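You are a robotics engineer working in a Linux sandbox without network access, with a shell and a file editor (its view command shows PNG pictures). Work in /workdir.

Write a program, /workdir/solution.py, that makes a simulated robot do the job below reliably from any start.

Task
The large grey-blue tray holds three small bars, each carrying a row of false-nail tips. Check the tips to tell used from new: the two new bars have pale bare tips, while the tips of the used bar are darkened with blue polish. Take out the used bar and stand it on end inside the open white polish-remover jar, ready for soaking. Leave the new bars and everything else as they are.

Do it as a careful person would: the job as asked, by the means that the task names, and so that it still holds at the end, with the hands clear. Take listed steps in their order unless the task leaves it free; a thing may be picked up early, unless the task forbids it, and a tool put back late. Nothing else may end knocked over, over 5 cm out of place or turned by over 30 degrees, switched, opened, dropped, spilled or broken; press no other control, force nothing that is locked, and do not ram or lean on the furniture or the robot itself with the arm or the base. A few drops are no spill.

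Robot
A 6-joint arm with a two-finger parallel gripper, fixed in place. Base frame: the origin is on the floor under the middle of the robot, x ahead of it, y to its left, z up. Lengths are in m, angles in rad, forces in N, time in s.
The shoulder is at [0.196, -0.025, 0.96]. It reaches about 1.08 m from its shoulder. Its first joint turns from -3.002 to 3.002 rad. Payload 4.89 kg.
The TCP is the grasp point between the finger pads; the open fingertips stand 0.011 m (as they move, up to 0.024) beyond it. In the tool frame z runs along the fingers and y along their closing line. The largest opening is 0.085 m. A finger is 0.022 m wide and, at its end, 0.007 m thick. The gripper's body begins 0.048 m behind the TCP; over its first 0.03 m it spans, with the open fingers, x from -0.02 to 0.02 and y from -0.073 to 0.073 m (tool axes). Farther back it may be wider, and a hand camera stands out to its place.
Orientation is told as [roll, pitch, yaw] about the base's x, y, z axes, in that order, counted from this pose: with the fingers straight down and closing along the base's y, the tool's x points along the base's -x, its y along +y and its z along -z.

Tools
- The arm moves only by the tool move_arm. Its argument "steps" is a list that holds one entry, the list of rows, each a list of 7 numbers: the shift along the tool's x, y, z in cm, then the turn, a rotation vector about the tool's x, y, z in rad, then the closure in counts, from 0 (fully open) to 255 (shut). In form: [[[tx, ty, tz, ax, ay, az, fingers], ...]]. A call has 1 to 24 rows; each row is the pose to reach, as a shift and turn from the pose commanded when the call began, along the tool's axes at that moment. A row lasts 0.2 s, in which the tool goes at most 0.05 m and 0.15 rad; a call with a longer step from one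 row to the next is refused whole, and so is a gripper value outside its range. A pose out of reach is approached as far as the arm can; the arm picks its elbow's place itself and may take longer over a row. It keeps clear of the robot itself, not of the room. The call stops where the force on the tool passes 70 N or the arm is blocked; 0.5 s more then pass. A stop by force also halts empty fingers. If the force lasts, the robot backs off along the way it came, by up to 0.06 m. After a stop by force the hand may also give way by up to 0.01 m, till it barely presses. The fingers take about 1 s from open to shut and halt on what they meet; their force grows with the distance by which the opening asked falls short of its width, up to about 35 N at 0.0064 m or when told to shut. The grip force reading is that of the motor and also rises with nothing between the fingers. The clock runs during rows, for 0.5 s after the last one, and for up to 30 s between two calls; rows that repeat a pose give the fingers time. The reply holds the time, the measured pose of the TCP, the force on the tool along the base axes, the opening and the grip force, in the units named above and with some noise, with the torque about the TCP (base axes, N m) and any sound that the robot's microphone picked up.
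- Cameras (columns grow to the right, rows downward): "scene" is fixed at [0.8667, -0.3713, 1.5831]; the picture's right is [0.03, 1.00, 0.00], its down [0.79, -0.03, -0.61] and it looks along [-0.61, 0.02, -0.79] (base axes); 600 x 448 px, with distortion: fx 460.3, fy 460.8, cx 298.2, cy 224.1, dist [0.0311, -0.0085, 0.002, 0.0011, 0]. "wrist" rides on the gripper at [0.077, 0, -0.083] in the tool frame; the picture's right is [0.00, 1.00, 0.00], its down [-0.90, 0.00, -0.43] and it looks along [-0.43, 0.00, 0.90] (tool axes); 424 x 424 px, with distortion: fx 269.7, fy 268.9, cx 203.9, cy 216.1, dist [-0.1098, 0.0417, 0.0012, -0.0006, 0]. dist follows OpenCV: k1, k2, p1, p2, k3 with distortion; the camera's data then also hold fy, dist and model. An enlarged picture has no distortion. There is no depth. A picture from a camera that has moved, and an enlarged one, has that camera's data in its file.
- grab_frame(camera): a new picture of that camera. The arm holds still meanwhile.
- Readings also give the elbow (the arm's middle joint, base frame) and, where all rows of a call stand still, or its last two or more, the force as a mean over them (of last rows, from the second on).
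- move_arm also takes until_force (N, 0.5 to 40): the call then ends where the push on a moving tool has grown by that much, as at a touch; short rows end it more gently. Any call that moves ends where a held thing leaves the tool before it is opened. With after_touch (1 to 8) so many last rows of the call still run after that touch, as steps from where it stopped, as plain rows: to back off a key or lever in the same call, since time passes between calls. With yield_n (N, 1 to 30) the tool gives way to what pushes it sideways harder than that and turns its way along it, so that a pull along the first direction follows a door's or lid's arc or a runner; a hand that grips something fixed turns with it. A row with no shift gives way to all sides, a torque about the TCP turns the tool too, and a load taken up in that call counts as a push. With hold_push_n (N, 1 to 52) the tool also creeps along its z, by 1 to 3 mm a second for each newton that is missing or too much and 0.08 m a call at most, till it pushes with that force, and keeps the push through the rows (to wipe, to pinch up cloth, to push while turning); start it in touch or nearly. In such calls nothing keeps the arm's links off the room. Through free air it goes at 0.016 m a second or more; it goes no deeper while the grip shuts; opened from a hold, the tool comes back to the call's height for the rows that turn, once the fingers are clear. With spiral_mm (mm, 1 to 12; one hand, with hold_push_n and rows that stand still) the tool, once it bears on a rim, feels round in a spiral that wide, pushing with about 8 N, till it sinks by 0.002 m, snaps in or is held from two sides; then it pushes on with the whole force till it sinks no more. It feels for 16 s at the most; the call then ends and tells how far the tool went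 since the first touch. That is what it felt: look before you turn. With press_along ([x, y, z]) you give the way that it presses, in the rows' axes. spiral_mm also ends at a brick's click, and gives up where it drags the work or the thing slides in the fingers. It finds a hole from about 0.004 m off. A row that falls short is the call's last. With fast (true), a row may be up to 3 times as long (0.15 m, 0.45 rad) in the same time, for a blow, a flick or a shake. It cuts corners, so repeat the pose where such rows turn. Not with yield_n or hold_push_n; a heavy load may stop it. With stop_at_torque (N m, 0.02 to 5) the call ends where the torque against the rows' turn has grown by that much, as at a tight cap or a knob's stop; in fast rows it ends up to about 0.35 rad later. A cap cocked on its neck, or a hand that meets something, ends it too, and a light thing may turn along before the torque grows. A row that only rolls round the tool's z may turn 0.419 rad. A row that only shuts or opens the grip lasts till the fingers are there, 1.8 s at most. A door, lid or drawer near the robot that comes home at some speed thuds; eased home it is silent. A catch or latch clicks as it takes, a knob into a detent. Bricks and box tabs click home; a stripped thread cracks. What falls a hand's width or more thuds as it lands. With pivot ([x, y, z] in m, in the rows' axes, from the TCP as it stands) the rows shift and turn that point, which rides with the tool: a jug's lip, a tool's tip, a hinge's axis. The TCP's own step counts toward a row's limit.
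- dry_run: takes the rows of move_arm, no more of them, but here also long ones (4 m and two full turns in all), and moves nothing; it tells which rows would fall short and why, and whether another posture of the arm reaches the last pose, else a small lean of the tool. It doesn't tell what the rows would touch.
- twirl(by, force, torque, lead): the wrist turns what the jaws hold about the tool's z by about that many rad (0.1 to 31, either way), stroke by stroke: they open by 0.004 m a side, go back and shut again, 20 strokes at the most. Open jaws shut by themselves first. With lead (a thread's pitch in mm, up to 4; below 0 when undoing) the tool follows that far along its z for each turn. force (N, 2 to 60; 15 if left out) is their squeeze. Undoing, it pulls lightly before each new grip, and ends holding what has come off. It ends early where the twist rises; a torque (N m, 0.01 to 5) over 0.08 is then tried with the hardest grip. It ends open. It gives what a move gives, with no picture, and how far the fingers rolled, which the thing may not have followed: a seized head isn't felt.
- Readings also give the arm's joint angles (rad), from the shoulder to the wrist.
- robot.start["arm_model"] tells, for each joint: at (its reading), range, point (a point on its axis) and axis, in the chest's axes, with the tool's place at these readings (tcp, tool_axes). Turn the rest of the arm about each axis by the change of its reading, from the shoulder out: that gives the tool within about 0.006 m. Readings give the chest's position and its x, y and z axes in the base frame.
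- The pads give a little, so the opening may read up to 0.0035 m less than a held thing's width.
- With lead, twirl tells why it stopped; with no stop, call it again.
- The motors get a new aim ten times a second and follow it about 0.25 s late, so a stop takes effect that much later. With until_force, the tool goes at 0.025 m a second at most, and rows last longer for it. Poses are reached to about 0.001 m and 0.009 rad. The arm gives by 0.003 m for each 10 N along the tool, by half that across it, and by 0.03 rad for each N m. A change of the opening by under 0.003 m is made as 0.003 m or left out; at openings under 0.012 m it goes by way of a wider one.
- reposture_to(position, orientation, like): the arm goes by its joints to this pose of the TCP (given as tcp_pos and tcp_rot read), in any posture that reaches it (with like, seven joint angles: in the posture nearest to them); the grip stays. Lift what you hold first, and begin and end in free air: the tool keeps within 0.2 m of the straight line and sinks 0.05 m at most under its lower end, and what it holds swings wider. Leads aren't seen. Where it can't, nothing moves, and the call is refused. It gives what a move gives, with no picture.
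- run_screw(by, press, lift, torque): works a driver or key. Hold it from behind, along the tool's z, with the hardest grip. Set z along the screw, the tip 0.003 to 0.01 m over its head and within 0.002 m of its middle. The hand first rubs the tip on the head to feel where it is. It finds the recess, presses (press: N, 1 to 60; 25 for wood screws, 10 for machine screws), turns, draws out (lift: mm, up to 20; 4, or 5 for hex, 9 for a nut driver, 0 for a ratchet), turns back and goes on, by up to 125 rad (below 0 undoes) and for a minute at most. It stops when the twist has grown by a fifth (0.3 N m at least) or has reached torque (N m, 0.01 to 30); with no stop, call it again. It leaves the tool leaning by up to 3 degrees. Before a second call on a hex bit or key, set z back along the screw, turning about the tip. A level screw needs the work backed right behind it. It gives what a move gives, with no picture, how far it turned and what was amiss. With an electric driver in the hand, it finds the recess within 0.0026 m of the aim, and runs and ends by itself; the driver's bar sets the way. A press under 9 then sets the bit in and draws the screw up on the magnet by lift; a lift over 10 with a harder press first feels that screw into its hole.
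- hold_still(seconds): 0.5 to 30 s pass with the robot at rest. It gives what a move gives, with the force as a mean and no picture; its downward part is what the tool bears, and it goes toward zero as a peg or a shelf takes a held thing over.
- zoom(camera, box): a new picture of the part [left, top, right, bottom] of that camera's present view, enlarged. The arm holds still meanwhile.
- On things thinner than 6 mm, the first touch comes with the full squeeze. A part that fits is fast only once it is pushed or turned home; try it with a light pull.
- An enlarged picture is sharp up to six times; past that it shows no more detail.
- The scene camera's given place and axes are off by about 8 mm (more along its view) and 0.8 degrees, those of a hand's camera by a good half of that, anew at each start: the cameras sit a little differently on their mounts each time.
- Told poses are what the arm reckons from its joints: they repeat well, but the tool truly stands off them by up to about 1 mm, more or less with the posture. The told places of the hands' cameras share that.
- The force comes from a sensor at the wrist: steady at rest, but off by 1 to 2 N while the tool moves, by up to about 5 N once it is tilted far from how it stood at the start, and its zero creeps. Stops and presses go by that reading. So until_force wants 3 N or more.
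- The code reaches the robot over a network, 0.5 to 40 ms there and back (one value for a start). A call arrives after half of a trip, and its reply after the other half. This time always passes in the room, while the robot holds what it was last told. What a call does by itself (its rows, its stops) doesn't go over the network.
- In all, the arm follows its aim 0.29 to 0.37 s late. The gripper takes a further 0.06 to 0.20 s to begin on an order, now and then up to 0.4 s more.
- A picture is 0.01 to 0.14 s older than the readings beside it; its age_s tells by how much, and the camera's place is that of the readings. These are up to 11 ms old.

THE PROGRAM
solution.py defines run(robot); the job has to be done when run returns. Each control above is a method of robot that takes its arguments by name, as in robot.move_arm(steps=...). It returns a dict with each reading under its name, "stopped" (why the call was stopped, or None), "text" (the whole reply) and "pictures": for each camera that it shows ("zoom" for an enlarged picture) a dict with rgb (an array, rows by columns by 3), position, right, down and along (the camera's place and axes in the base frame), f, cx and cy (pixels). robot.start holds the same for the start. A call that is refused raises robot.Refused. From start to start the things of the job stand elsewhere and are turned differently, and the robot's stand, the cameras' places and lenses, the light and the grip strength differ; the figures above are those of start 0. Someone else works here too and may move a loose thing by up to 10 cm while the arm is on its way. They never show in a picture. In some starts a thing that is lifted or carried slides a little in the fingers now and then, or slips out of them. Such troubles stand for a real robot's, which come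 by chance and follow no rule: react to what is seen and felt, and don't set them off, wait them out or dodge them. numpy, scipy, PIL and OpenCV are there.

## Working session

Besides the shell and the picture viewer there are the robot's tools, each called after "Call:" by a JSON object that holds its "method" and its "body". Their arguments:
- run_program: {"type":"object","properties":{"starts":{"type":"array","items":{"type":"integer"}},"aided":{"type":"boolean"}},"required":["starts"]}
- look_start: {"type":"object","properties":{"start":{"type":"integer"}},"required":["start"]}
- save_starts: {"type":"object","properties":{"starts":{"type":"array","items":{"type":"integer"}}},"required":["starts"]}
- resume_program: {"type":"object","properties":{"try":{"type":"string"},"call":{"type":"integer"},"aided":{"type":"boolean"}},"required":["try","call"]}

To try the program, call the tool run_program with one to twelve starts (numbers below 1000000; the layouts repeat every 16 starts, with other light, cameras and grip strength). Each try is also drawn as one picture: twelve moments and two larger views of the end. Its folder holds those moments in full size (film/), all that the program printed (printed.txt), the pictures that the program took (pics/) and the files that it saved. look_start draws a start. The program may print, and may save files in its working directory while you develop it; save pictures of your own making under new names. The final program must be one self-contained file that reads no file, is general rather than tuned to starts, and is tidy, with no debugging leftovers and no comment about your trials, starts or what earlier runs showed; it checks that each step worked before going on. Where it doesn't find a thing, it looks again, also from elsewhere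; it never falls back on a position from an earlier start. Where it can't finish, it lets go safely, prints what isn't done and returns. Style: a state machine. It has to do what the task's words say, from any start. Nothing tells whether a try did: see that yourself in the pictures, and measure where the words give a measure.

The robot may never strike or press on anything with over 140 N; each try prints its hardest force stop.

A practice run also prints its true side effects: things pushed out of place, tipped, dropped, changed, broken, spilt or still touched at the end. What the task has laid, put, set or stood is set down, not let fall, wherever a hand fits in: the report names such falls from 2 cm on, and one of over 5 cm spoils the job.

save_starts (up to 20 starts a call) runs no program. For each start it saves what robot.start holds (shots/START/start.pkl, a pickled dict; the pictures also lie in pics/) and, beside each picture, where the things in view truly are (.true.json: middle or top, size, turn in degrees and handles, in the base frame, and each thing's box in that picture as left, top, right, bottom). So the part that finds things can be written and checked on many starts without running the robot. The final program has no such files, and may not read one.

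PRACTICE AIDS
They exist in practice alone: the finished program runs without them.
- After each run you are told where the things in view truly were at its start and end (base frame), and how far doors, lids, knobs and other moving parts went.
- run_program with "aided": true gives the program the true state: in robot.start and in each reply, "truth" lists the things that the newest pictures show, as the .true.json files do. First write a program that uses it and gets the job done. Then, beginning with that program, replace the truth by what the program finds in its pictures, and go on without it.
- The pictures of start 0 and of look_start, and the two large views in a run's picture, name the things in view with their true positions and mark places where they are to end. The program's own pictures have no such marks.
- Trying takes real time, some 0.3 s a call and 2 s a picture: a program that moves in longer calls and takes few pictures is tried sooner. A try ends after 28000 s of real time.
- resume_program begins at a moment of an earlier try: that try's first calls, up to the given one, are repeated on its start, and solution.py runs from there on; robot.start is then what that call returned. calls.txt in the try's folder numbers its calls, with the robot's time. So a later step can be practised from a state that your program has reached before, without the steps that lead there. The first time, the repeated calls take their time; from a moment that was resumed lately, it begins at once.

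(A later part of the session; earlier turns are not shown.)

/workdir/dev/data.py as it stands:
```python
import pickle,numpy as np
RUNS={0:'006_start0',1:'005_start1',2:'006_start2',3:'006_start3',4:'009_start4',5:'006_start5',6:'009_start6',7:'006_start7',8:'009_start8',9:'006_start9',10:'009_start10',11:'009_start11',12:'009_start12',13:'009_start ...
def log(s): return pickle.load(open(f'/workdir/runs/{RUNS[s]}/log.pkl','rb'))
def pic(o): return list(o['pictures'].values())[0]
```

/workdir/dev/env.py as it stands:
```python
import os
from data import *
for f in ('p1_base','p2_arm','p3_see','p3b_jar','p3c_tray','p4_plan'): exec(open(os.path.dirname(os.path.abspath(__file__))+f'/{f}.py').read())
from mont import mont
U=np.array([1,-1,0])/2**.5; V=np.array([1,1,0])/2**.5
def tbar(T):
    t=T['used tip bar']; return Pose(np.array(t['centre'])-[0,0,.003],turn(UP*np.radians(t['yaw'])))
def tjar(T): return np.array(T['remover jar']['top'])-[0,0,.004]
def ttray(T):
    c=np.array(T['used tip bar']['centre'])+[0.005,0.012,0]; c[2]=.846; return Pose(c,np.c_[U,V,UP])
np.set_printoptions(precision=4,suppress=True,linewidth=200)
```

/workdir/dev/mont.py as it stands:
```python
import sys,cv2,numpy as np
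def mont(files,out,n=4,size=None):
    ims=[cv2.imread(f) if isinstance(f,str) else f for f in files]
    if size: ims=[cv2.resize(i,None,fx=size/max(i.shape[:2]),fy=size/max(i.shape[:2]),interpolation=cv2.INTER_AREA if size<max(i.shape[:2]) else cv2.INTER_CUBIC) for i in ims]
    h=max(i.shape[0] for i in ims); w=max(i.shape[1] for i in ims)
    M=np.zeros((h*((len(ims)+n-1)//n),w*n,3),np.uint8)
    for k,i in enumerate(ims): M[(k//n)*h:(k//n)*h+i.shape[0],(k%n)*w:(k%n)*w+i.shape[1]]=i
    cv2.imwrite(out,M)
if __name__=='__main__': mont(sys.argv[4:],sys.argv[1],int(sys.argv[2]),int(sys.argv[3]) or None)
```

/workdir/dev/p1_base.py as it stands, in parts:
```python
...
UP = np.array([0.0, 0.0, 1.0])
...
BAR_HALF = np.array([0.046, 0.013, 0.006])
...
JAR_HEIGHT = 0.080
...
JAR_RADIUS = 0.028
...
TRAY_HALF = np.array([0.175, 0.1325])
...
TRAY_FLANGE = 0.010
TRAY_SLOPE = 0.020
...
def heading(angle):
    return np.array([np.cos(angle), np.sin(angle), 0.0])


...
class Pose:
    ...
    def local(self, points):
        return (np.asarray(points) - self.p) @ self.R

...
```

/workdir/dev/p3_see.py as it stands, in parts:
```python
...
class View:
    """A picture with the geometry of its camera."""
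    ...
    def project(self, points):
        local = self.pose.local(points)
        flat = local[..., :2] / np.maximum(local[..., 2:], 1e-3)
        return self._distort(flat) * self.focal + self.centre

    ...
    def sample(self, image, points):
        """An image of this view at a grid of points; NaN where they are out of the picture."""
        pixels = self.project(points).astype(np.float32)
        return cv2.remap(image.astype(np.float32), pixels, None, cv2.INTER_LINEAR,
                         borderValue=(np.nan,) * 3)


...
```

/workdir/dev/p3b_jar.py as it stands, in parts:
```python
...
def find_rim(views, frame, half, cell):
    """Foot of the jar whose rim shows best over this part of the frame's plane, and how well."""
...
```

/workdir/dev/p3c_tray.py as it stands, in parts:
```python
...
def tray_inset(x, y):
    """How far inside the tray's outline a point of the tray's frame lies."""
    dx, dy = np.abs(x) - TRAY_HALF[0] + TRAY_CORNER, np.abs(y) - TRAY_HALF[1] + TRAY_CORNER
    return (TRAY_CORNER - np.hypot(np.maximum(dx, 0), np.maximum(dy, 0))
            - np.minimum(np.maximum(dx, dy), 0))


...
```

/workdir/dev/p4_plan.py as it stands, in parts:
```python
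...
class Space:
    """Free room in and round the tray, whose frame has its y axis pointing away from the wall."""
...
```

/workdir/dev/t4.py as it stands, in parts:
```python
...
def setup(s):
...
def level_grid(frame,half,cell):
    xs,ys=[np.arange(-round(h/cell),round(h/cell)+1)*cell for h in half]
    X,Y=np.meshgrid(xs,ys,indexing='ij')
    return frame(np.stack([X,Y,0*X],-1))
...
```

View /tmp/a.png

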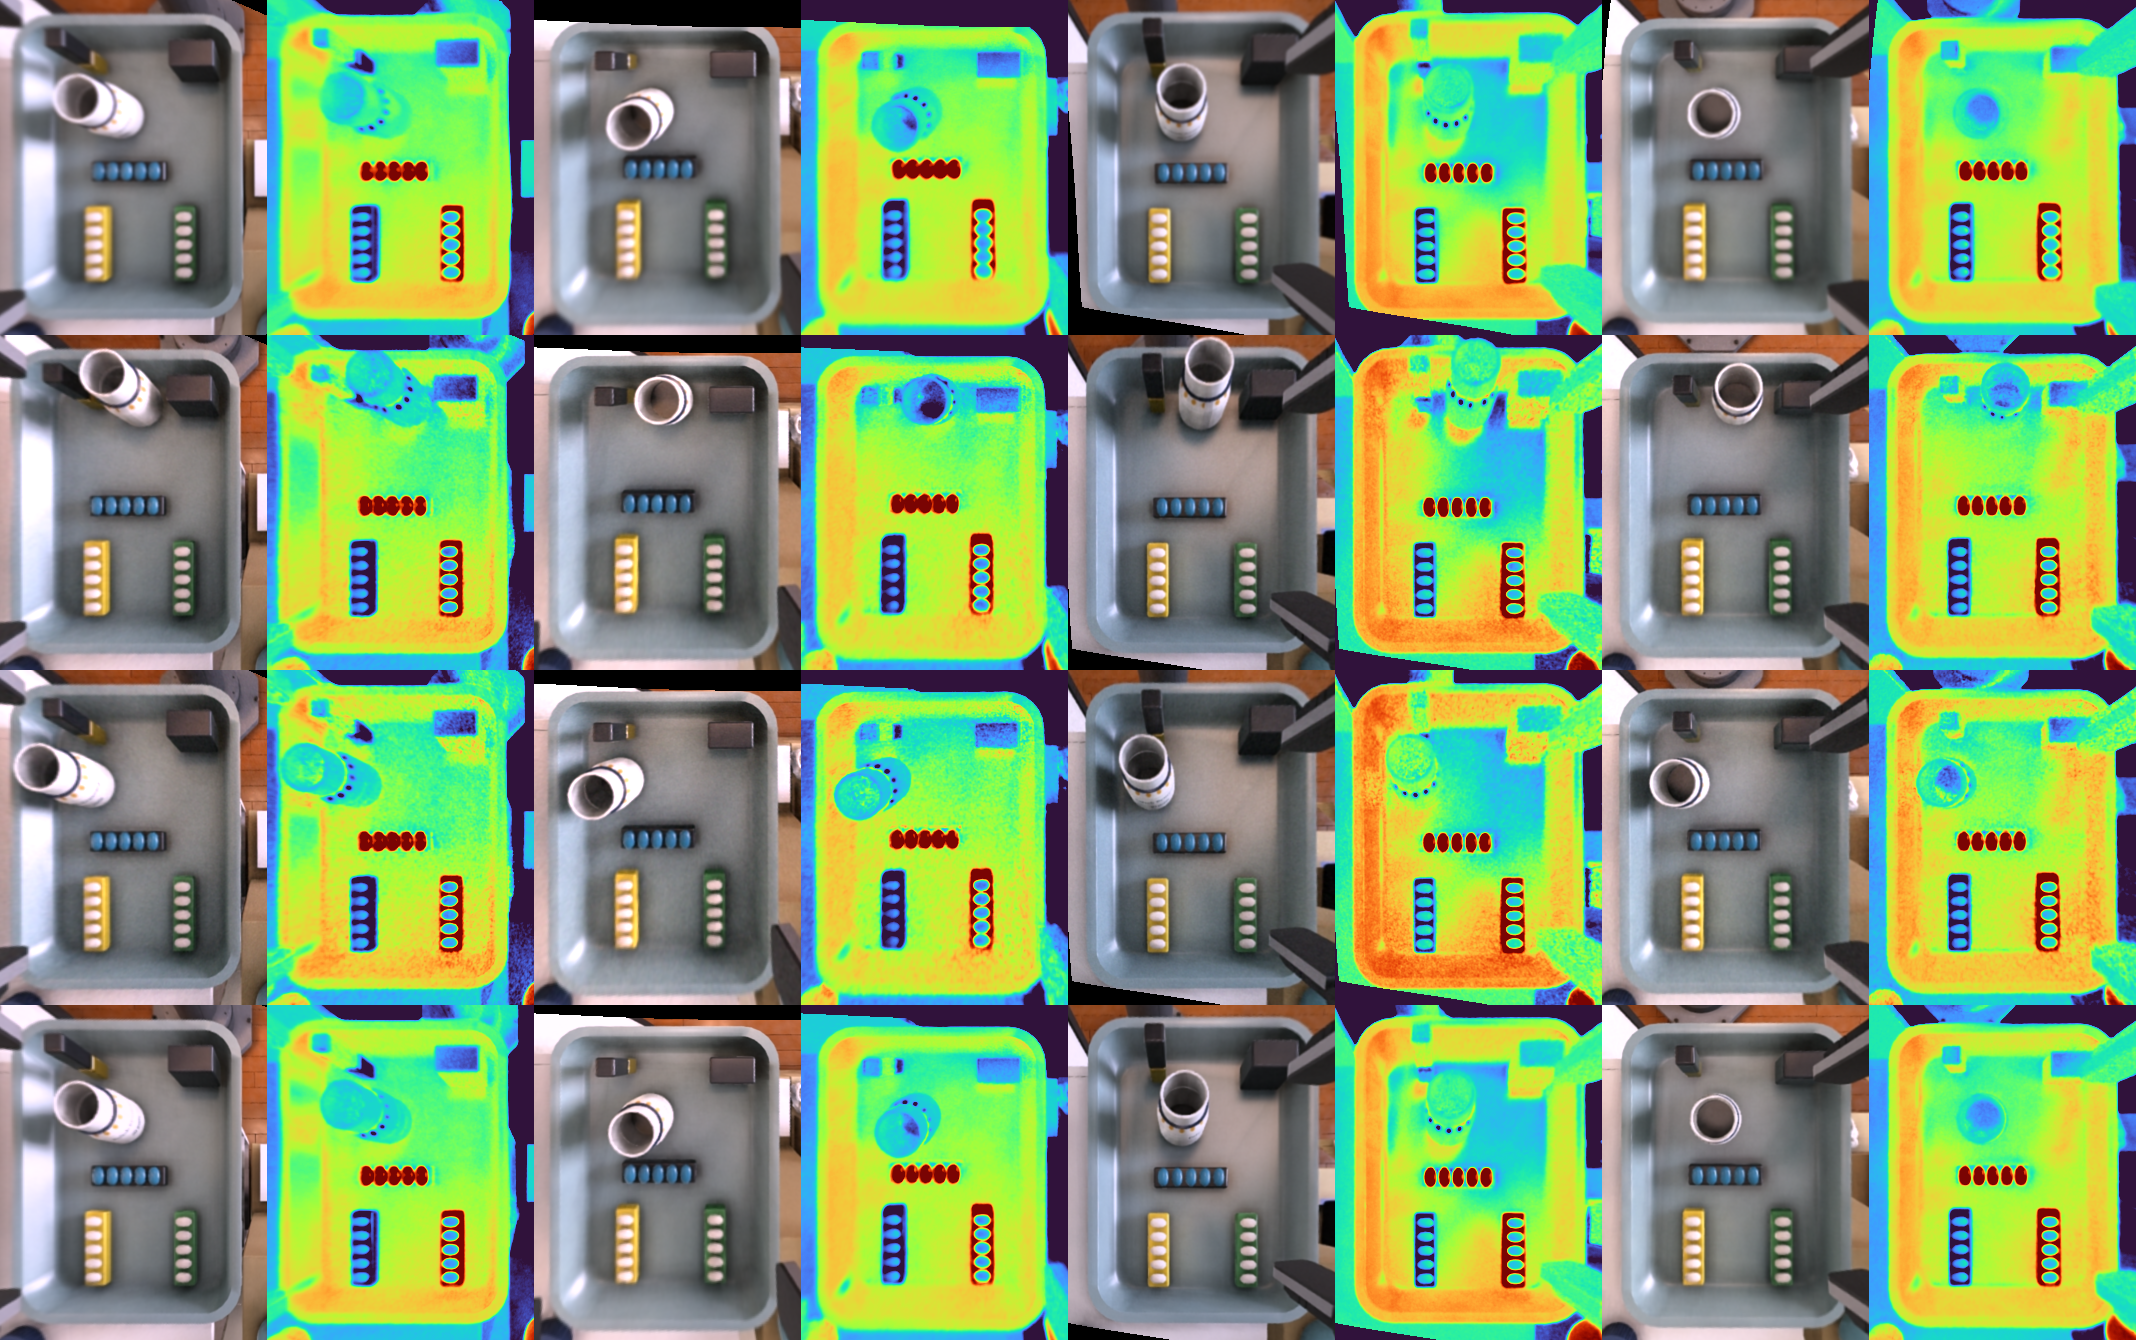

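```bash
cd /workdir/dev; cat > p3d_clutter.py <<'E'
def unlike_tray(view, tray):
    """Mask of the pixels that may show something other than the bare tray."""
    floor = np.nanmedian(view.sample(view.rgb, level_grid(tray, TRAY_HALF - 0.04, 0.004)), axis=(0, 1))
    red, green, blue = np.moveaxis(cv2.GaussianBlur(view.rgb, (0, 0), 0.8) / floor, 2, 0)
    brightness = (red + green + blue) / 3
    cool, yellow = (green - red) / (brightness + 0.25), (green - blue) / (brightness + 0.25)
    mask = (brightness < 0.5) | (cool < -0.045) | (cool > 0.2) | (yellow > 0.1)
    return ndimage.grey_closing(mask, 5)


def carve(views, tray, jar, bar):
    """Heights, on the grid of Space, of what no view shows to be empty, jar and bar aside."""
    levels = np.arange(0.003, 0.1, 0.004)
    ground = tray(np.stack([Space.X, Space.Y, np.zeros_like(Space.X)], axis=-1))
    shell = [jar + JAR_RADIUS * heading(angle) + z * UP
             for angle in np.linspace(0, 2 * np.pi, 24) for z in (0, JAR_HEIGHT)]
    solid = np.ones((len(levels), *Space.X.shape), bool)
    for view in views:
        mask = unlike_tray(view, tray).astype(np.uint8)
        cv2.fillConvexPoly(mask, cv2.convexHull(np.round(view.project(shell)).astype(np.int32)), 1)
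        solid &= [~(view.sample(mask, ground + z * UP) < 0.5) for z in levels]
    height = 0.004 * np.cumprod(solid, axis=0).sum(axis=0)
    height[tray_inset(Space.X, Space.Y) < TRAY_FLANGE + 0.8 * TRAY_SLOPE] = 0
    height[np.linalg.norm(ground - jar, axis=-1) < JAR_RADIUS + 0.002] = 0
    height[np.all(np.abs(bar.local(ground)[..., :2]) < BAR_HALF[:2] + 0.003, axis=-1)] = 0
    return ndimage.grey_opening(height, 4)
E
sed -i "s/'p3c_tray',/'p3c_tray','p3d_clutter',/" env.py
cat > t8.py <<'E'
from t4 import *
import time
ims=[];ms=[]
for s in range(16):
    cam,L,floor=setup(s); tray=ttray(L[0][3]); tray.p[2]=floor
    vs=[View(pic(o),cam) for tag,o,a,_ in L if tag in 'view0 view1 view2 view3'.split()]
    jar=find_rim(vs,tray,TRAY_HALF-.04,.001)[0]; t0=time.time()
    h=carve(vs,tray,jar,tbar(L[0][3]))
    im=cv2.applyColorMap(np.clip(h*2550,0,255).astype(np.uint8),cv2.COLORMAP_TURBO); im=cv2.resize(im,None,fx=2,fy=2,interpolation=cv2.INTER_NEAREST)
    P=lambda u,v:(int((v+.16)*1000+1),int((u+.2)*1000+1))
    out=[]
    for u,v,a,b,z in [(-.123,.076,.015,.025,.05),(-.127,-.052,.01,.01,.074),(.095,.058,.046,.013,.018),(.095,-.052,.046,.013,.018),(.005,-.012,.013,.046,0)]:
        cv2.rectangle(im,P(u-a,v-b),P(u+a,v+b),(255,255,255)); m=(abs(Space.X-u)<a-.002)&(abs(Space.Y-v)<b-.002); out.append(np.round(np.percentile(h[m],[10,50,100])*1e3))
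    cv2.circle(im,P(*tray.local(jar)[:2]),28,(255,255,255)); ims.append(im); print(s,*out[:4],'%.1f'%(time.time()-t0))
    if s in(2,5,8,10):
        for v in vs:
            m=pic({'pictures':{0:{'rgb':v.rgb}}})['rgb'][...,::-1].astype(np.uint8).copy(); m[unlike_tray(v,tray),2]=255; ms.append(m)
mont(ims,'/tmp/a.png',6); mont(ms,'/tmp/b.png',4)
E
python3 t8.py
```

```text
0 [48. 64. 84.] [ 0.  4. 28.] [16. 28. 40.] [20. 28. 44.] 0.2
1 [56. 72. 88.] [ 0. 40. 80.] [20. 40. 60.] [16. 28. 44.] 0.2
2 [56. 68. 96.] [ 0. 72. 76.] [20. 32. 44.] [20. 28. 44.] 0.2
3 [40. 64. 84.] [ 0.  4. 28.] [20. 32. 44.] [16. 28. 40.] 0.2
4 [32. 64. 84.] [ 0.  0. 28.] [20. 32. 44.] [20. 28. 44.] 0.2
5 [ 60.  72. 100.] [12. 72. 76.] [24. 36. 48.] [20. 32. 44.] 0.2
6 [52. 64. 84.] [ 0. 20. 76.] [17. 28. 40.] [16. 28. 44.] 0.2
7 [56. 68. 84.] [ 0.  0. 20.] [20. 32. 40.] [20. 28. 44.] 0.2
8 [32. 68. 84.] [ 0.  8. 52.] [20. 32. 44.] [20. 28. 44.] 0.2
9 [52. 68. 88.] [ 0.  0. 28.] [20. 32. 44.] [16. 28. 44.] 0.2
10 [56. 68. 80.] [ 0.  0. 24.] [20. 32. 40.] [17. 28. 44.] 0.2
11 [51. 68. 84.] [ 0.  4. 32.] [ 8. 28. 40.] [16. 28. 44.] 0.2
12 [48. 64. 84.] [13. 72. 76.] [20. 32. 44.] [16. 28. 44.] 0.2
13 [ 60.  72. 100.] [ 0.  0. 24.] [20. 32. 44.] [16. 28. 44.] 0.2
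14 [60. 72. 84.] [ 0.  0. 16.] [20. 32. 44.] [16. 28. 44.] 0.2
15 [56. 68. 84.] [ 0.  0. 28.] [20. 32. 44.] [20. 28. 44.] 0.2
```

View /tmp/a.png

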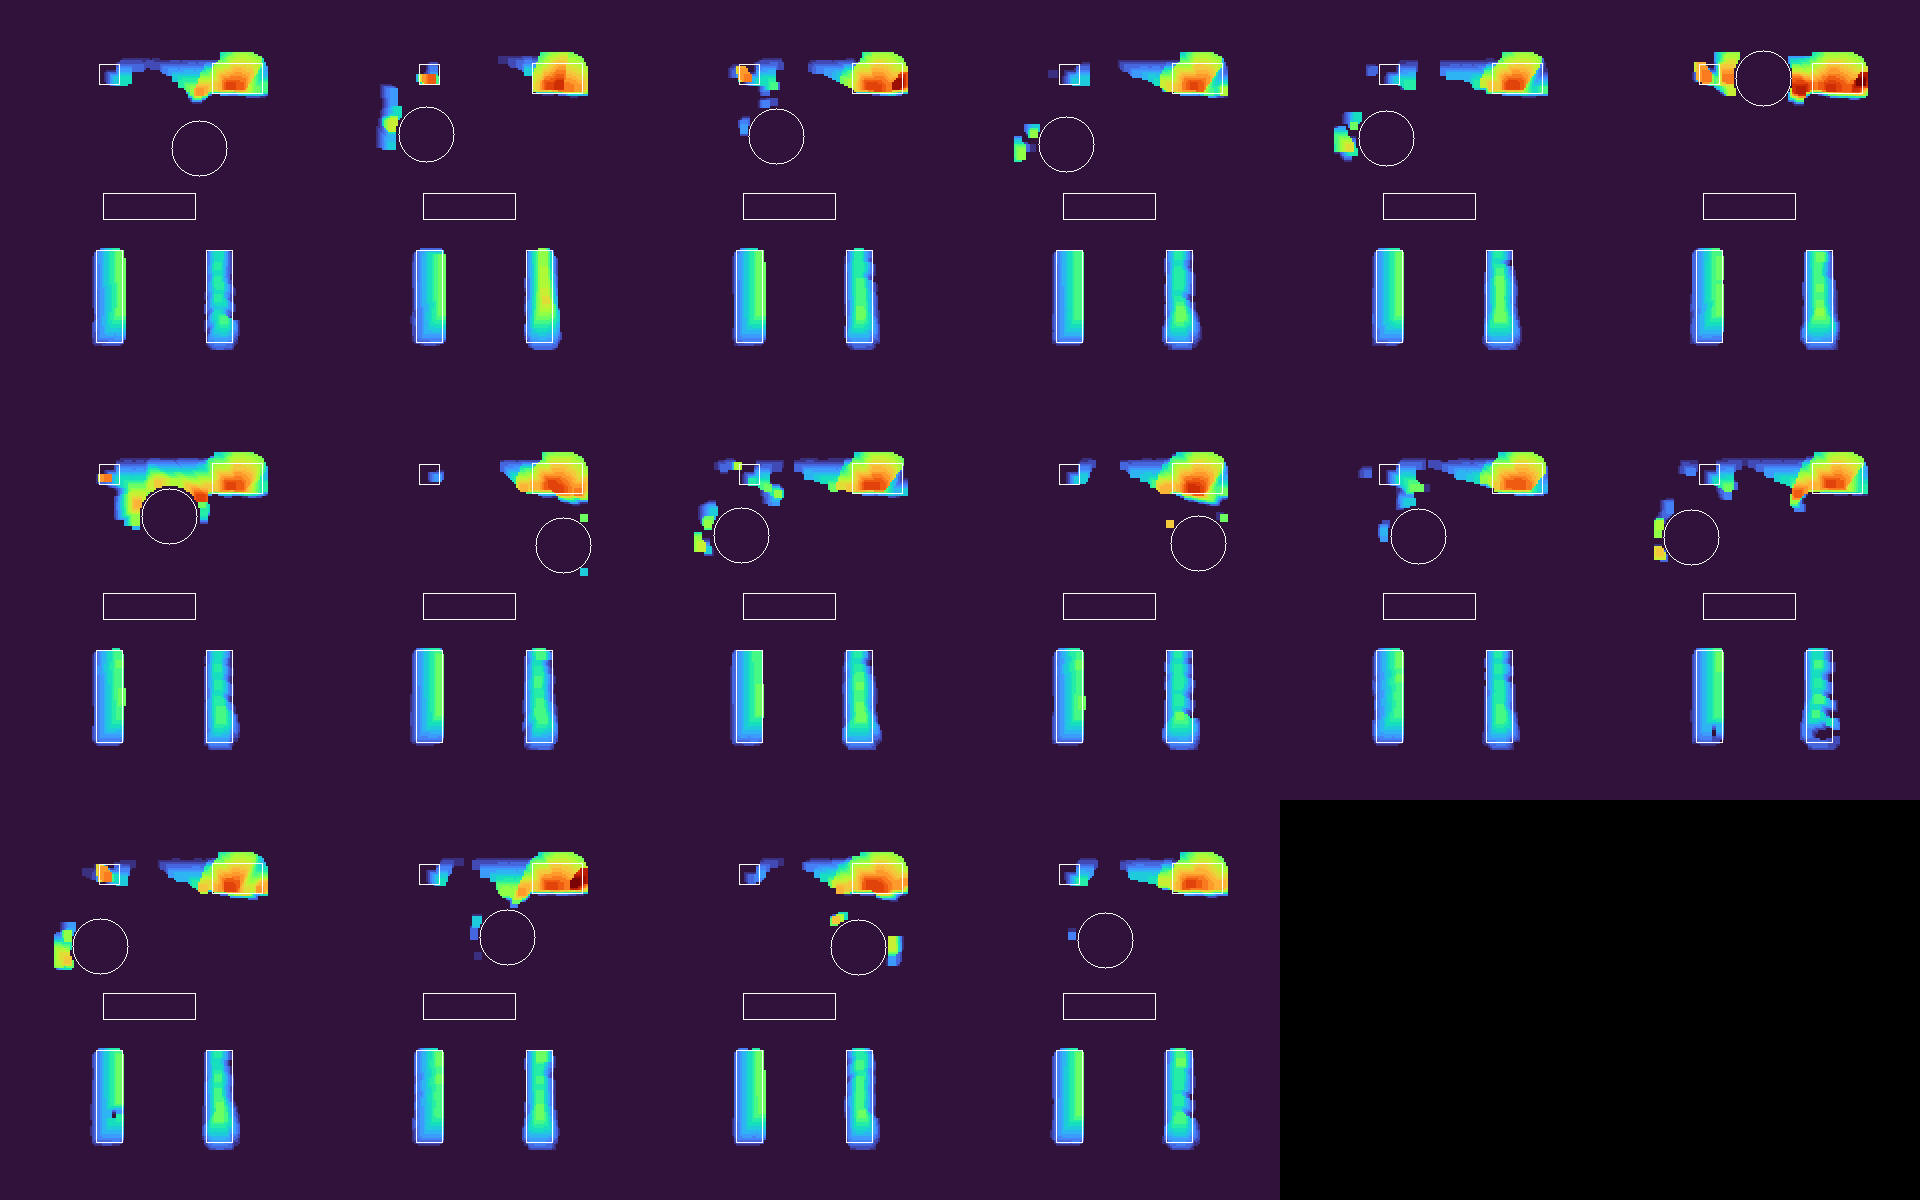

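View /tmp/b.png

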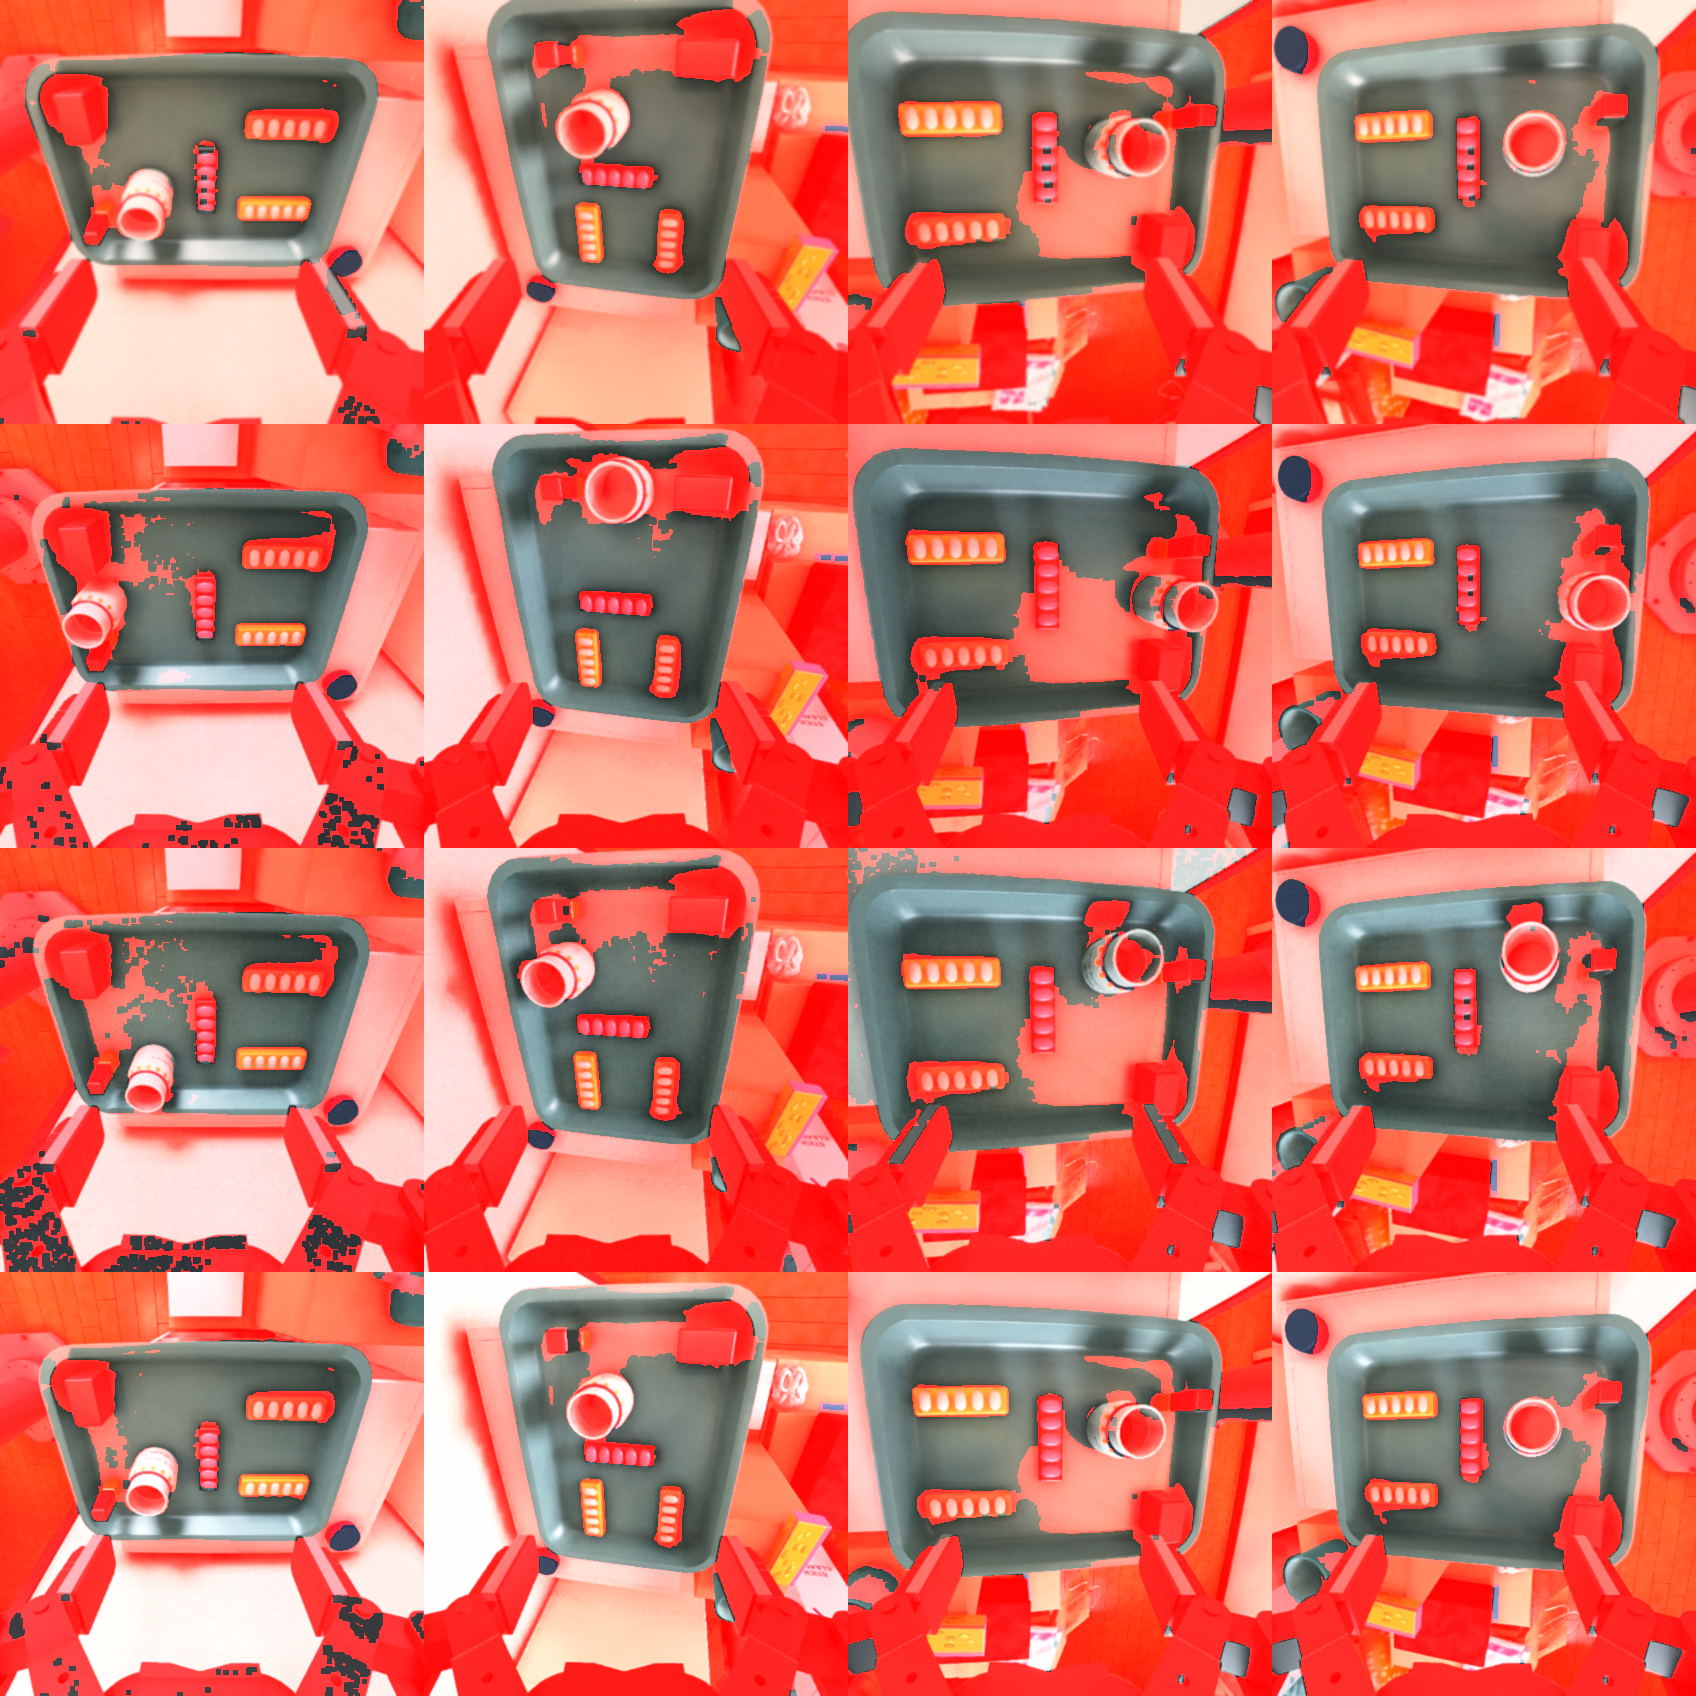

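```bash
cd /workdir/dev; cat > t9.py <<'E'
from t4 import *
ms=[]
for s in (2,8,11,5):
    cam,L,floor=setup(s); tray=ttray(L[0][3]); tray.p[2]=floor
    vs=[View(pic(o),cam) for tag,o,a,_ in L if tag in 'view0 view1 view2 view3'.split()]
    for v in vs:
        fl=np.nanmedian(v.sample(v.rgb, level_grid(tray, TRAY_HALF - 0.04, 0.004)), axis=(0, 1))
        lg=np.log(v.rgb/fl+.15)
        g=lambda x,s: ndimage.gaussian_gradient_magnitude(x,s)
        fine=cv2.GaussianBlur(lg,(0,0),.9)-cv2.GaussianBlur(lg,(0,0),2.5)
        e=np.linalg.norm(cv2.GaussianBlur(fine**2,(0,0),1.2)**.5,axis=2)
        ms.append(cv2.resize(cv2.applyColorMap(np.clip(e*2000,0,255).astype(np.uint8),cv2.COLORMAP_TURBO)[:340],None,fx=1.15,fy=1.15))
mont(ms,'/tmp/b.png',4)
E
python3 t9.py
```

```text
(no output)
```

View /tmp/b.png

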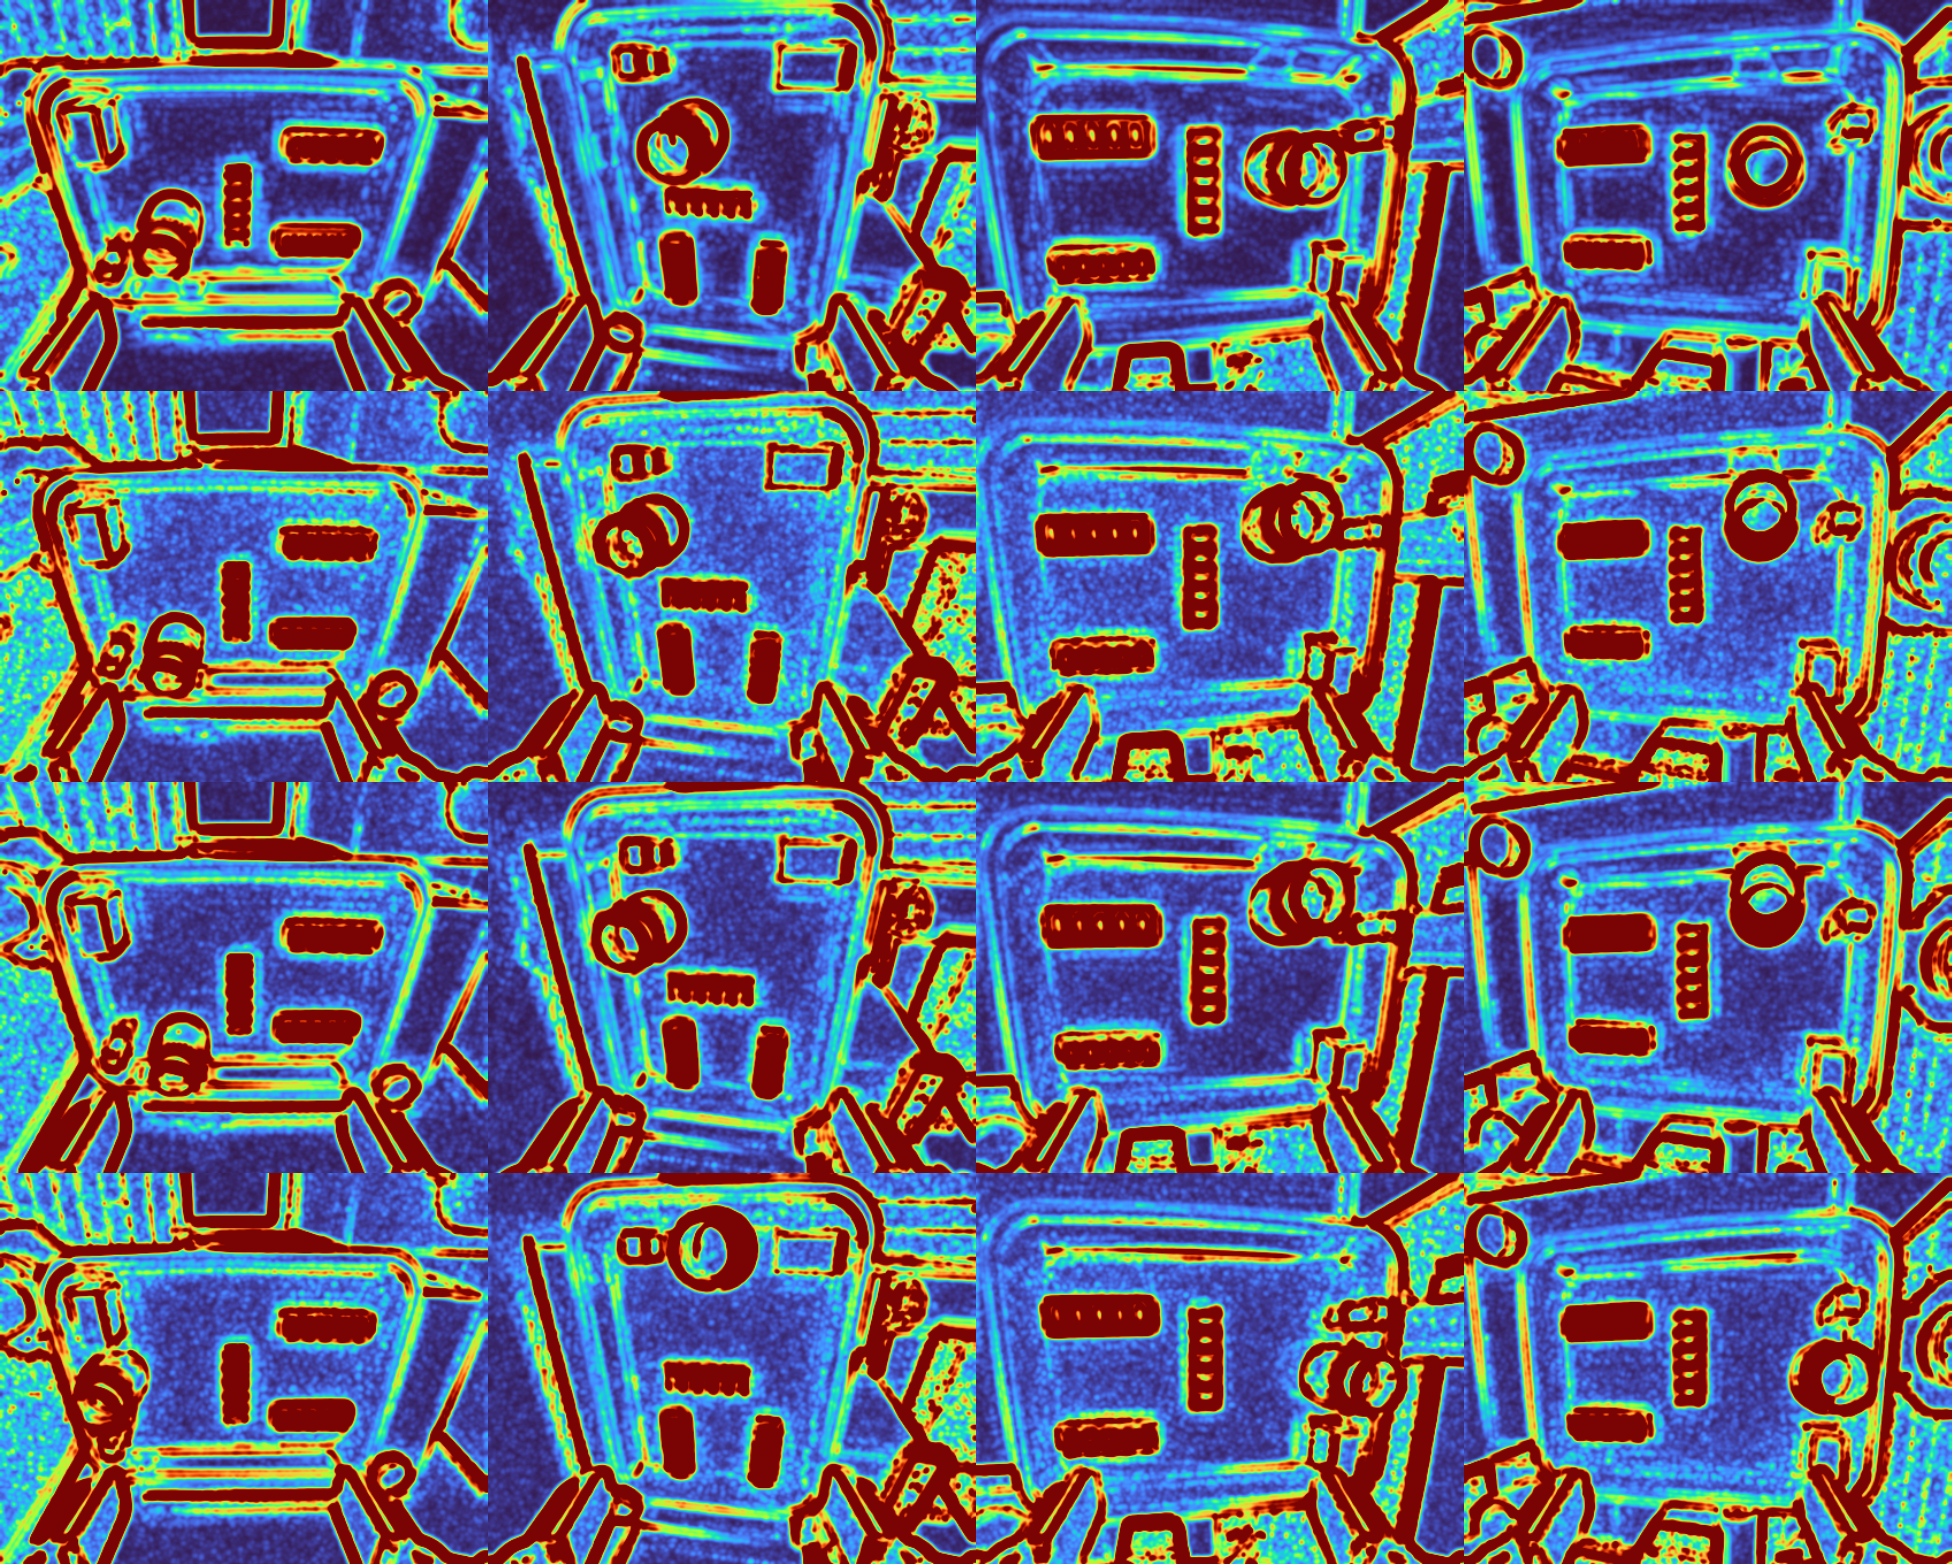

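```bash
cd /workdir/dev; python3 - <<'E'
s=open('p3d_clutter.py').read()
a=s.index('def unlike_tray'); b=s.index('def carve')
s='''def disc(width):
    return cv2.getStructuringElement(cv2.MORPH_ELLIPSE, (width, width))


def unlike_tray(view, tray):
    """Mask of what is not bare tray: things have sharp outlines, shadows and glare soft ones."""
    floor = np.nanmedian(view.sample(view.rgb, level_grid(tray, TRAY_HALF - 0.04, 0.004)), axis=(0, 1))
    tone = np.log(view.rgb / floor + 0.15)
    smooth = cv2.GaussianBlur(tone, (0, 0), 0.9)
    detail = cv2.GaussianBlur((smooth - cv2.GaussianBlur(tone, (0, 0), 2.5)) ** 2, (0, 0), 1.2)
    edges = (detail.sum(axis=2) > 0.06 ** 2).astype(np.uint8)
    off_colour = (smooth.mean(axis=2) < -0.35) | (smooth[..., 1] - smooth[..., 0] < -0.045)
    mask = edges | (off_colour & cv2.morphologyEx(edges, cv2.MORPH_CLOSE, disc(37)))
    return cv2.erode(cv2.morphologyEx(mask, cv2.MORPH_CLOSE, disc(9)), disc(7))


'''+s[b:]
s=s.replace("mask = unlike_tray(view, tray).astype(np.uint8)","mask = unlike_tray(view, tray)")
s=s.replace("height = 0.004 * np.cumprod(solid, axis=0).sum(axis=0)","votes = np.cumsum(solid - 0.4, axis=0)\n    height = np.where(votes.max(axis=0) > 0, levels[votes.argmax(axis=0)] + 0.002, 0)")
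open('p3d_clutter.py','w').write(s)
E
sed -i 's/m\[unlike_tray(v,tray),2\]/m[unlike_tray(v,tray)>0,2]/' t8.py; python3 t8.py
```

```text
0 [ 57.  93. 101.] [77. 89. 97.] [21. 33. 45.] [21. 33. 81.] 0.2
1 [57. 85. 97.] [ 77.  93. 101.] [21. 37. 53.] [21. 37. 73.] 0.2
2 [ 57.  97. 101.] [77. 85. 93.] [21. 33. 45.] [21. 33. 65.] 0.2
3 [ 57.  97. 101.] [77. 85. 97.] [21. 33. 45.] [21. 33. 53.] 0.2
4 [ 57.  97. 101.] [ 81.  97. 101.] [25. 37. 57.] [21. 37. 65.] 0.2
5 [ 65. 101. 101.] [ 85.  97. 101.] [21. 37. 49.] [25. 45. 81.] 0.2
6 [ 57.  97. 101.] [81. 89. 97.] [21. 33. 41.] [21. 37. 77.] 0.2
7 [ 57.  97. 101.] [ 85.  97. 101.] [21. 33. 45.] [25. 45. 85.] 0.2
8 [ 65. 101. 101.] [ 82.  97. 101.] [21. 33. 45.] [25. 41. 73.] 0.2
9 [ 57. 101. 101.] [81. 89. 97.] [21. 33. 45.] [25. 41. 85.] 0.2
10 [ 57.  81. 101.] [ 85.  93. 101.] [21. 33. 41.] [25. 41. 85.] 0.2
11 [ 60. 101. 101.] [ 85.  93. 101.] [21. 33. 45.] [21. 37. 77.] 0.2
12 [ 61. 101. 101.] [81. 89. 97.] [21. 33. 45.] [25. 33. 53.] 0.2
13 [ 57.  97. 101.] [81. 89. 97.] [21. 33. 45.] [25. 41. 81.] 0.2
14 [ 61.  89. 101.] [ 81.  93. 101.] [21. 33. 45.] [21. 33. 53.] 0.2
15 [ 61.  81. 101.] [ 85.  93. 101.] [21. 33. 41.] [25. 41. 85.] 0.2
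```

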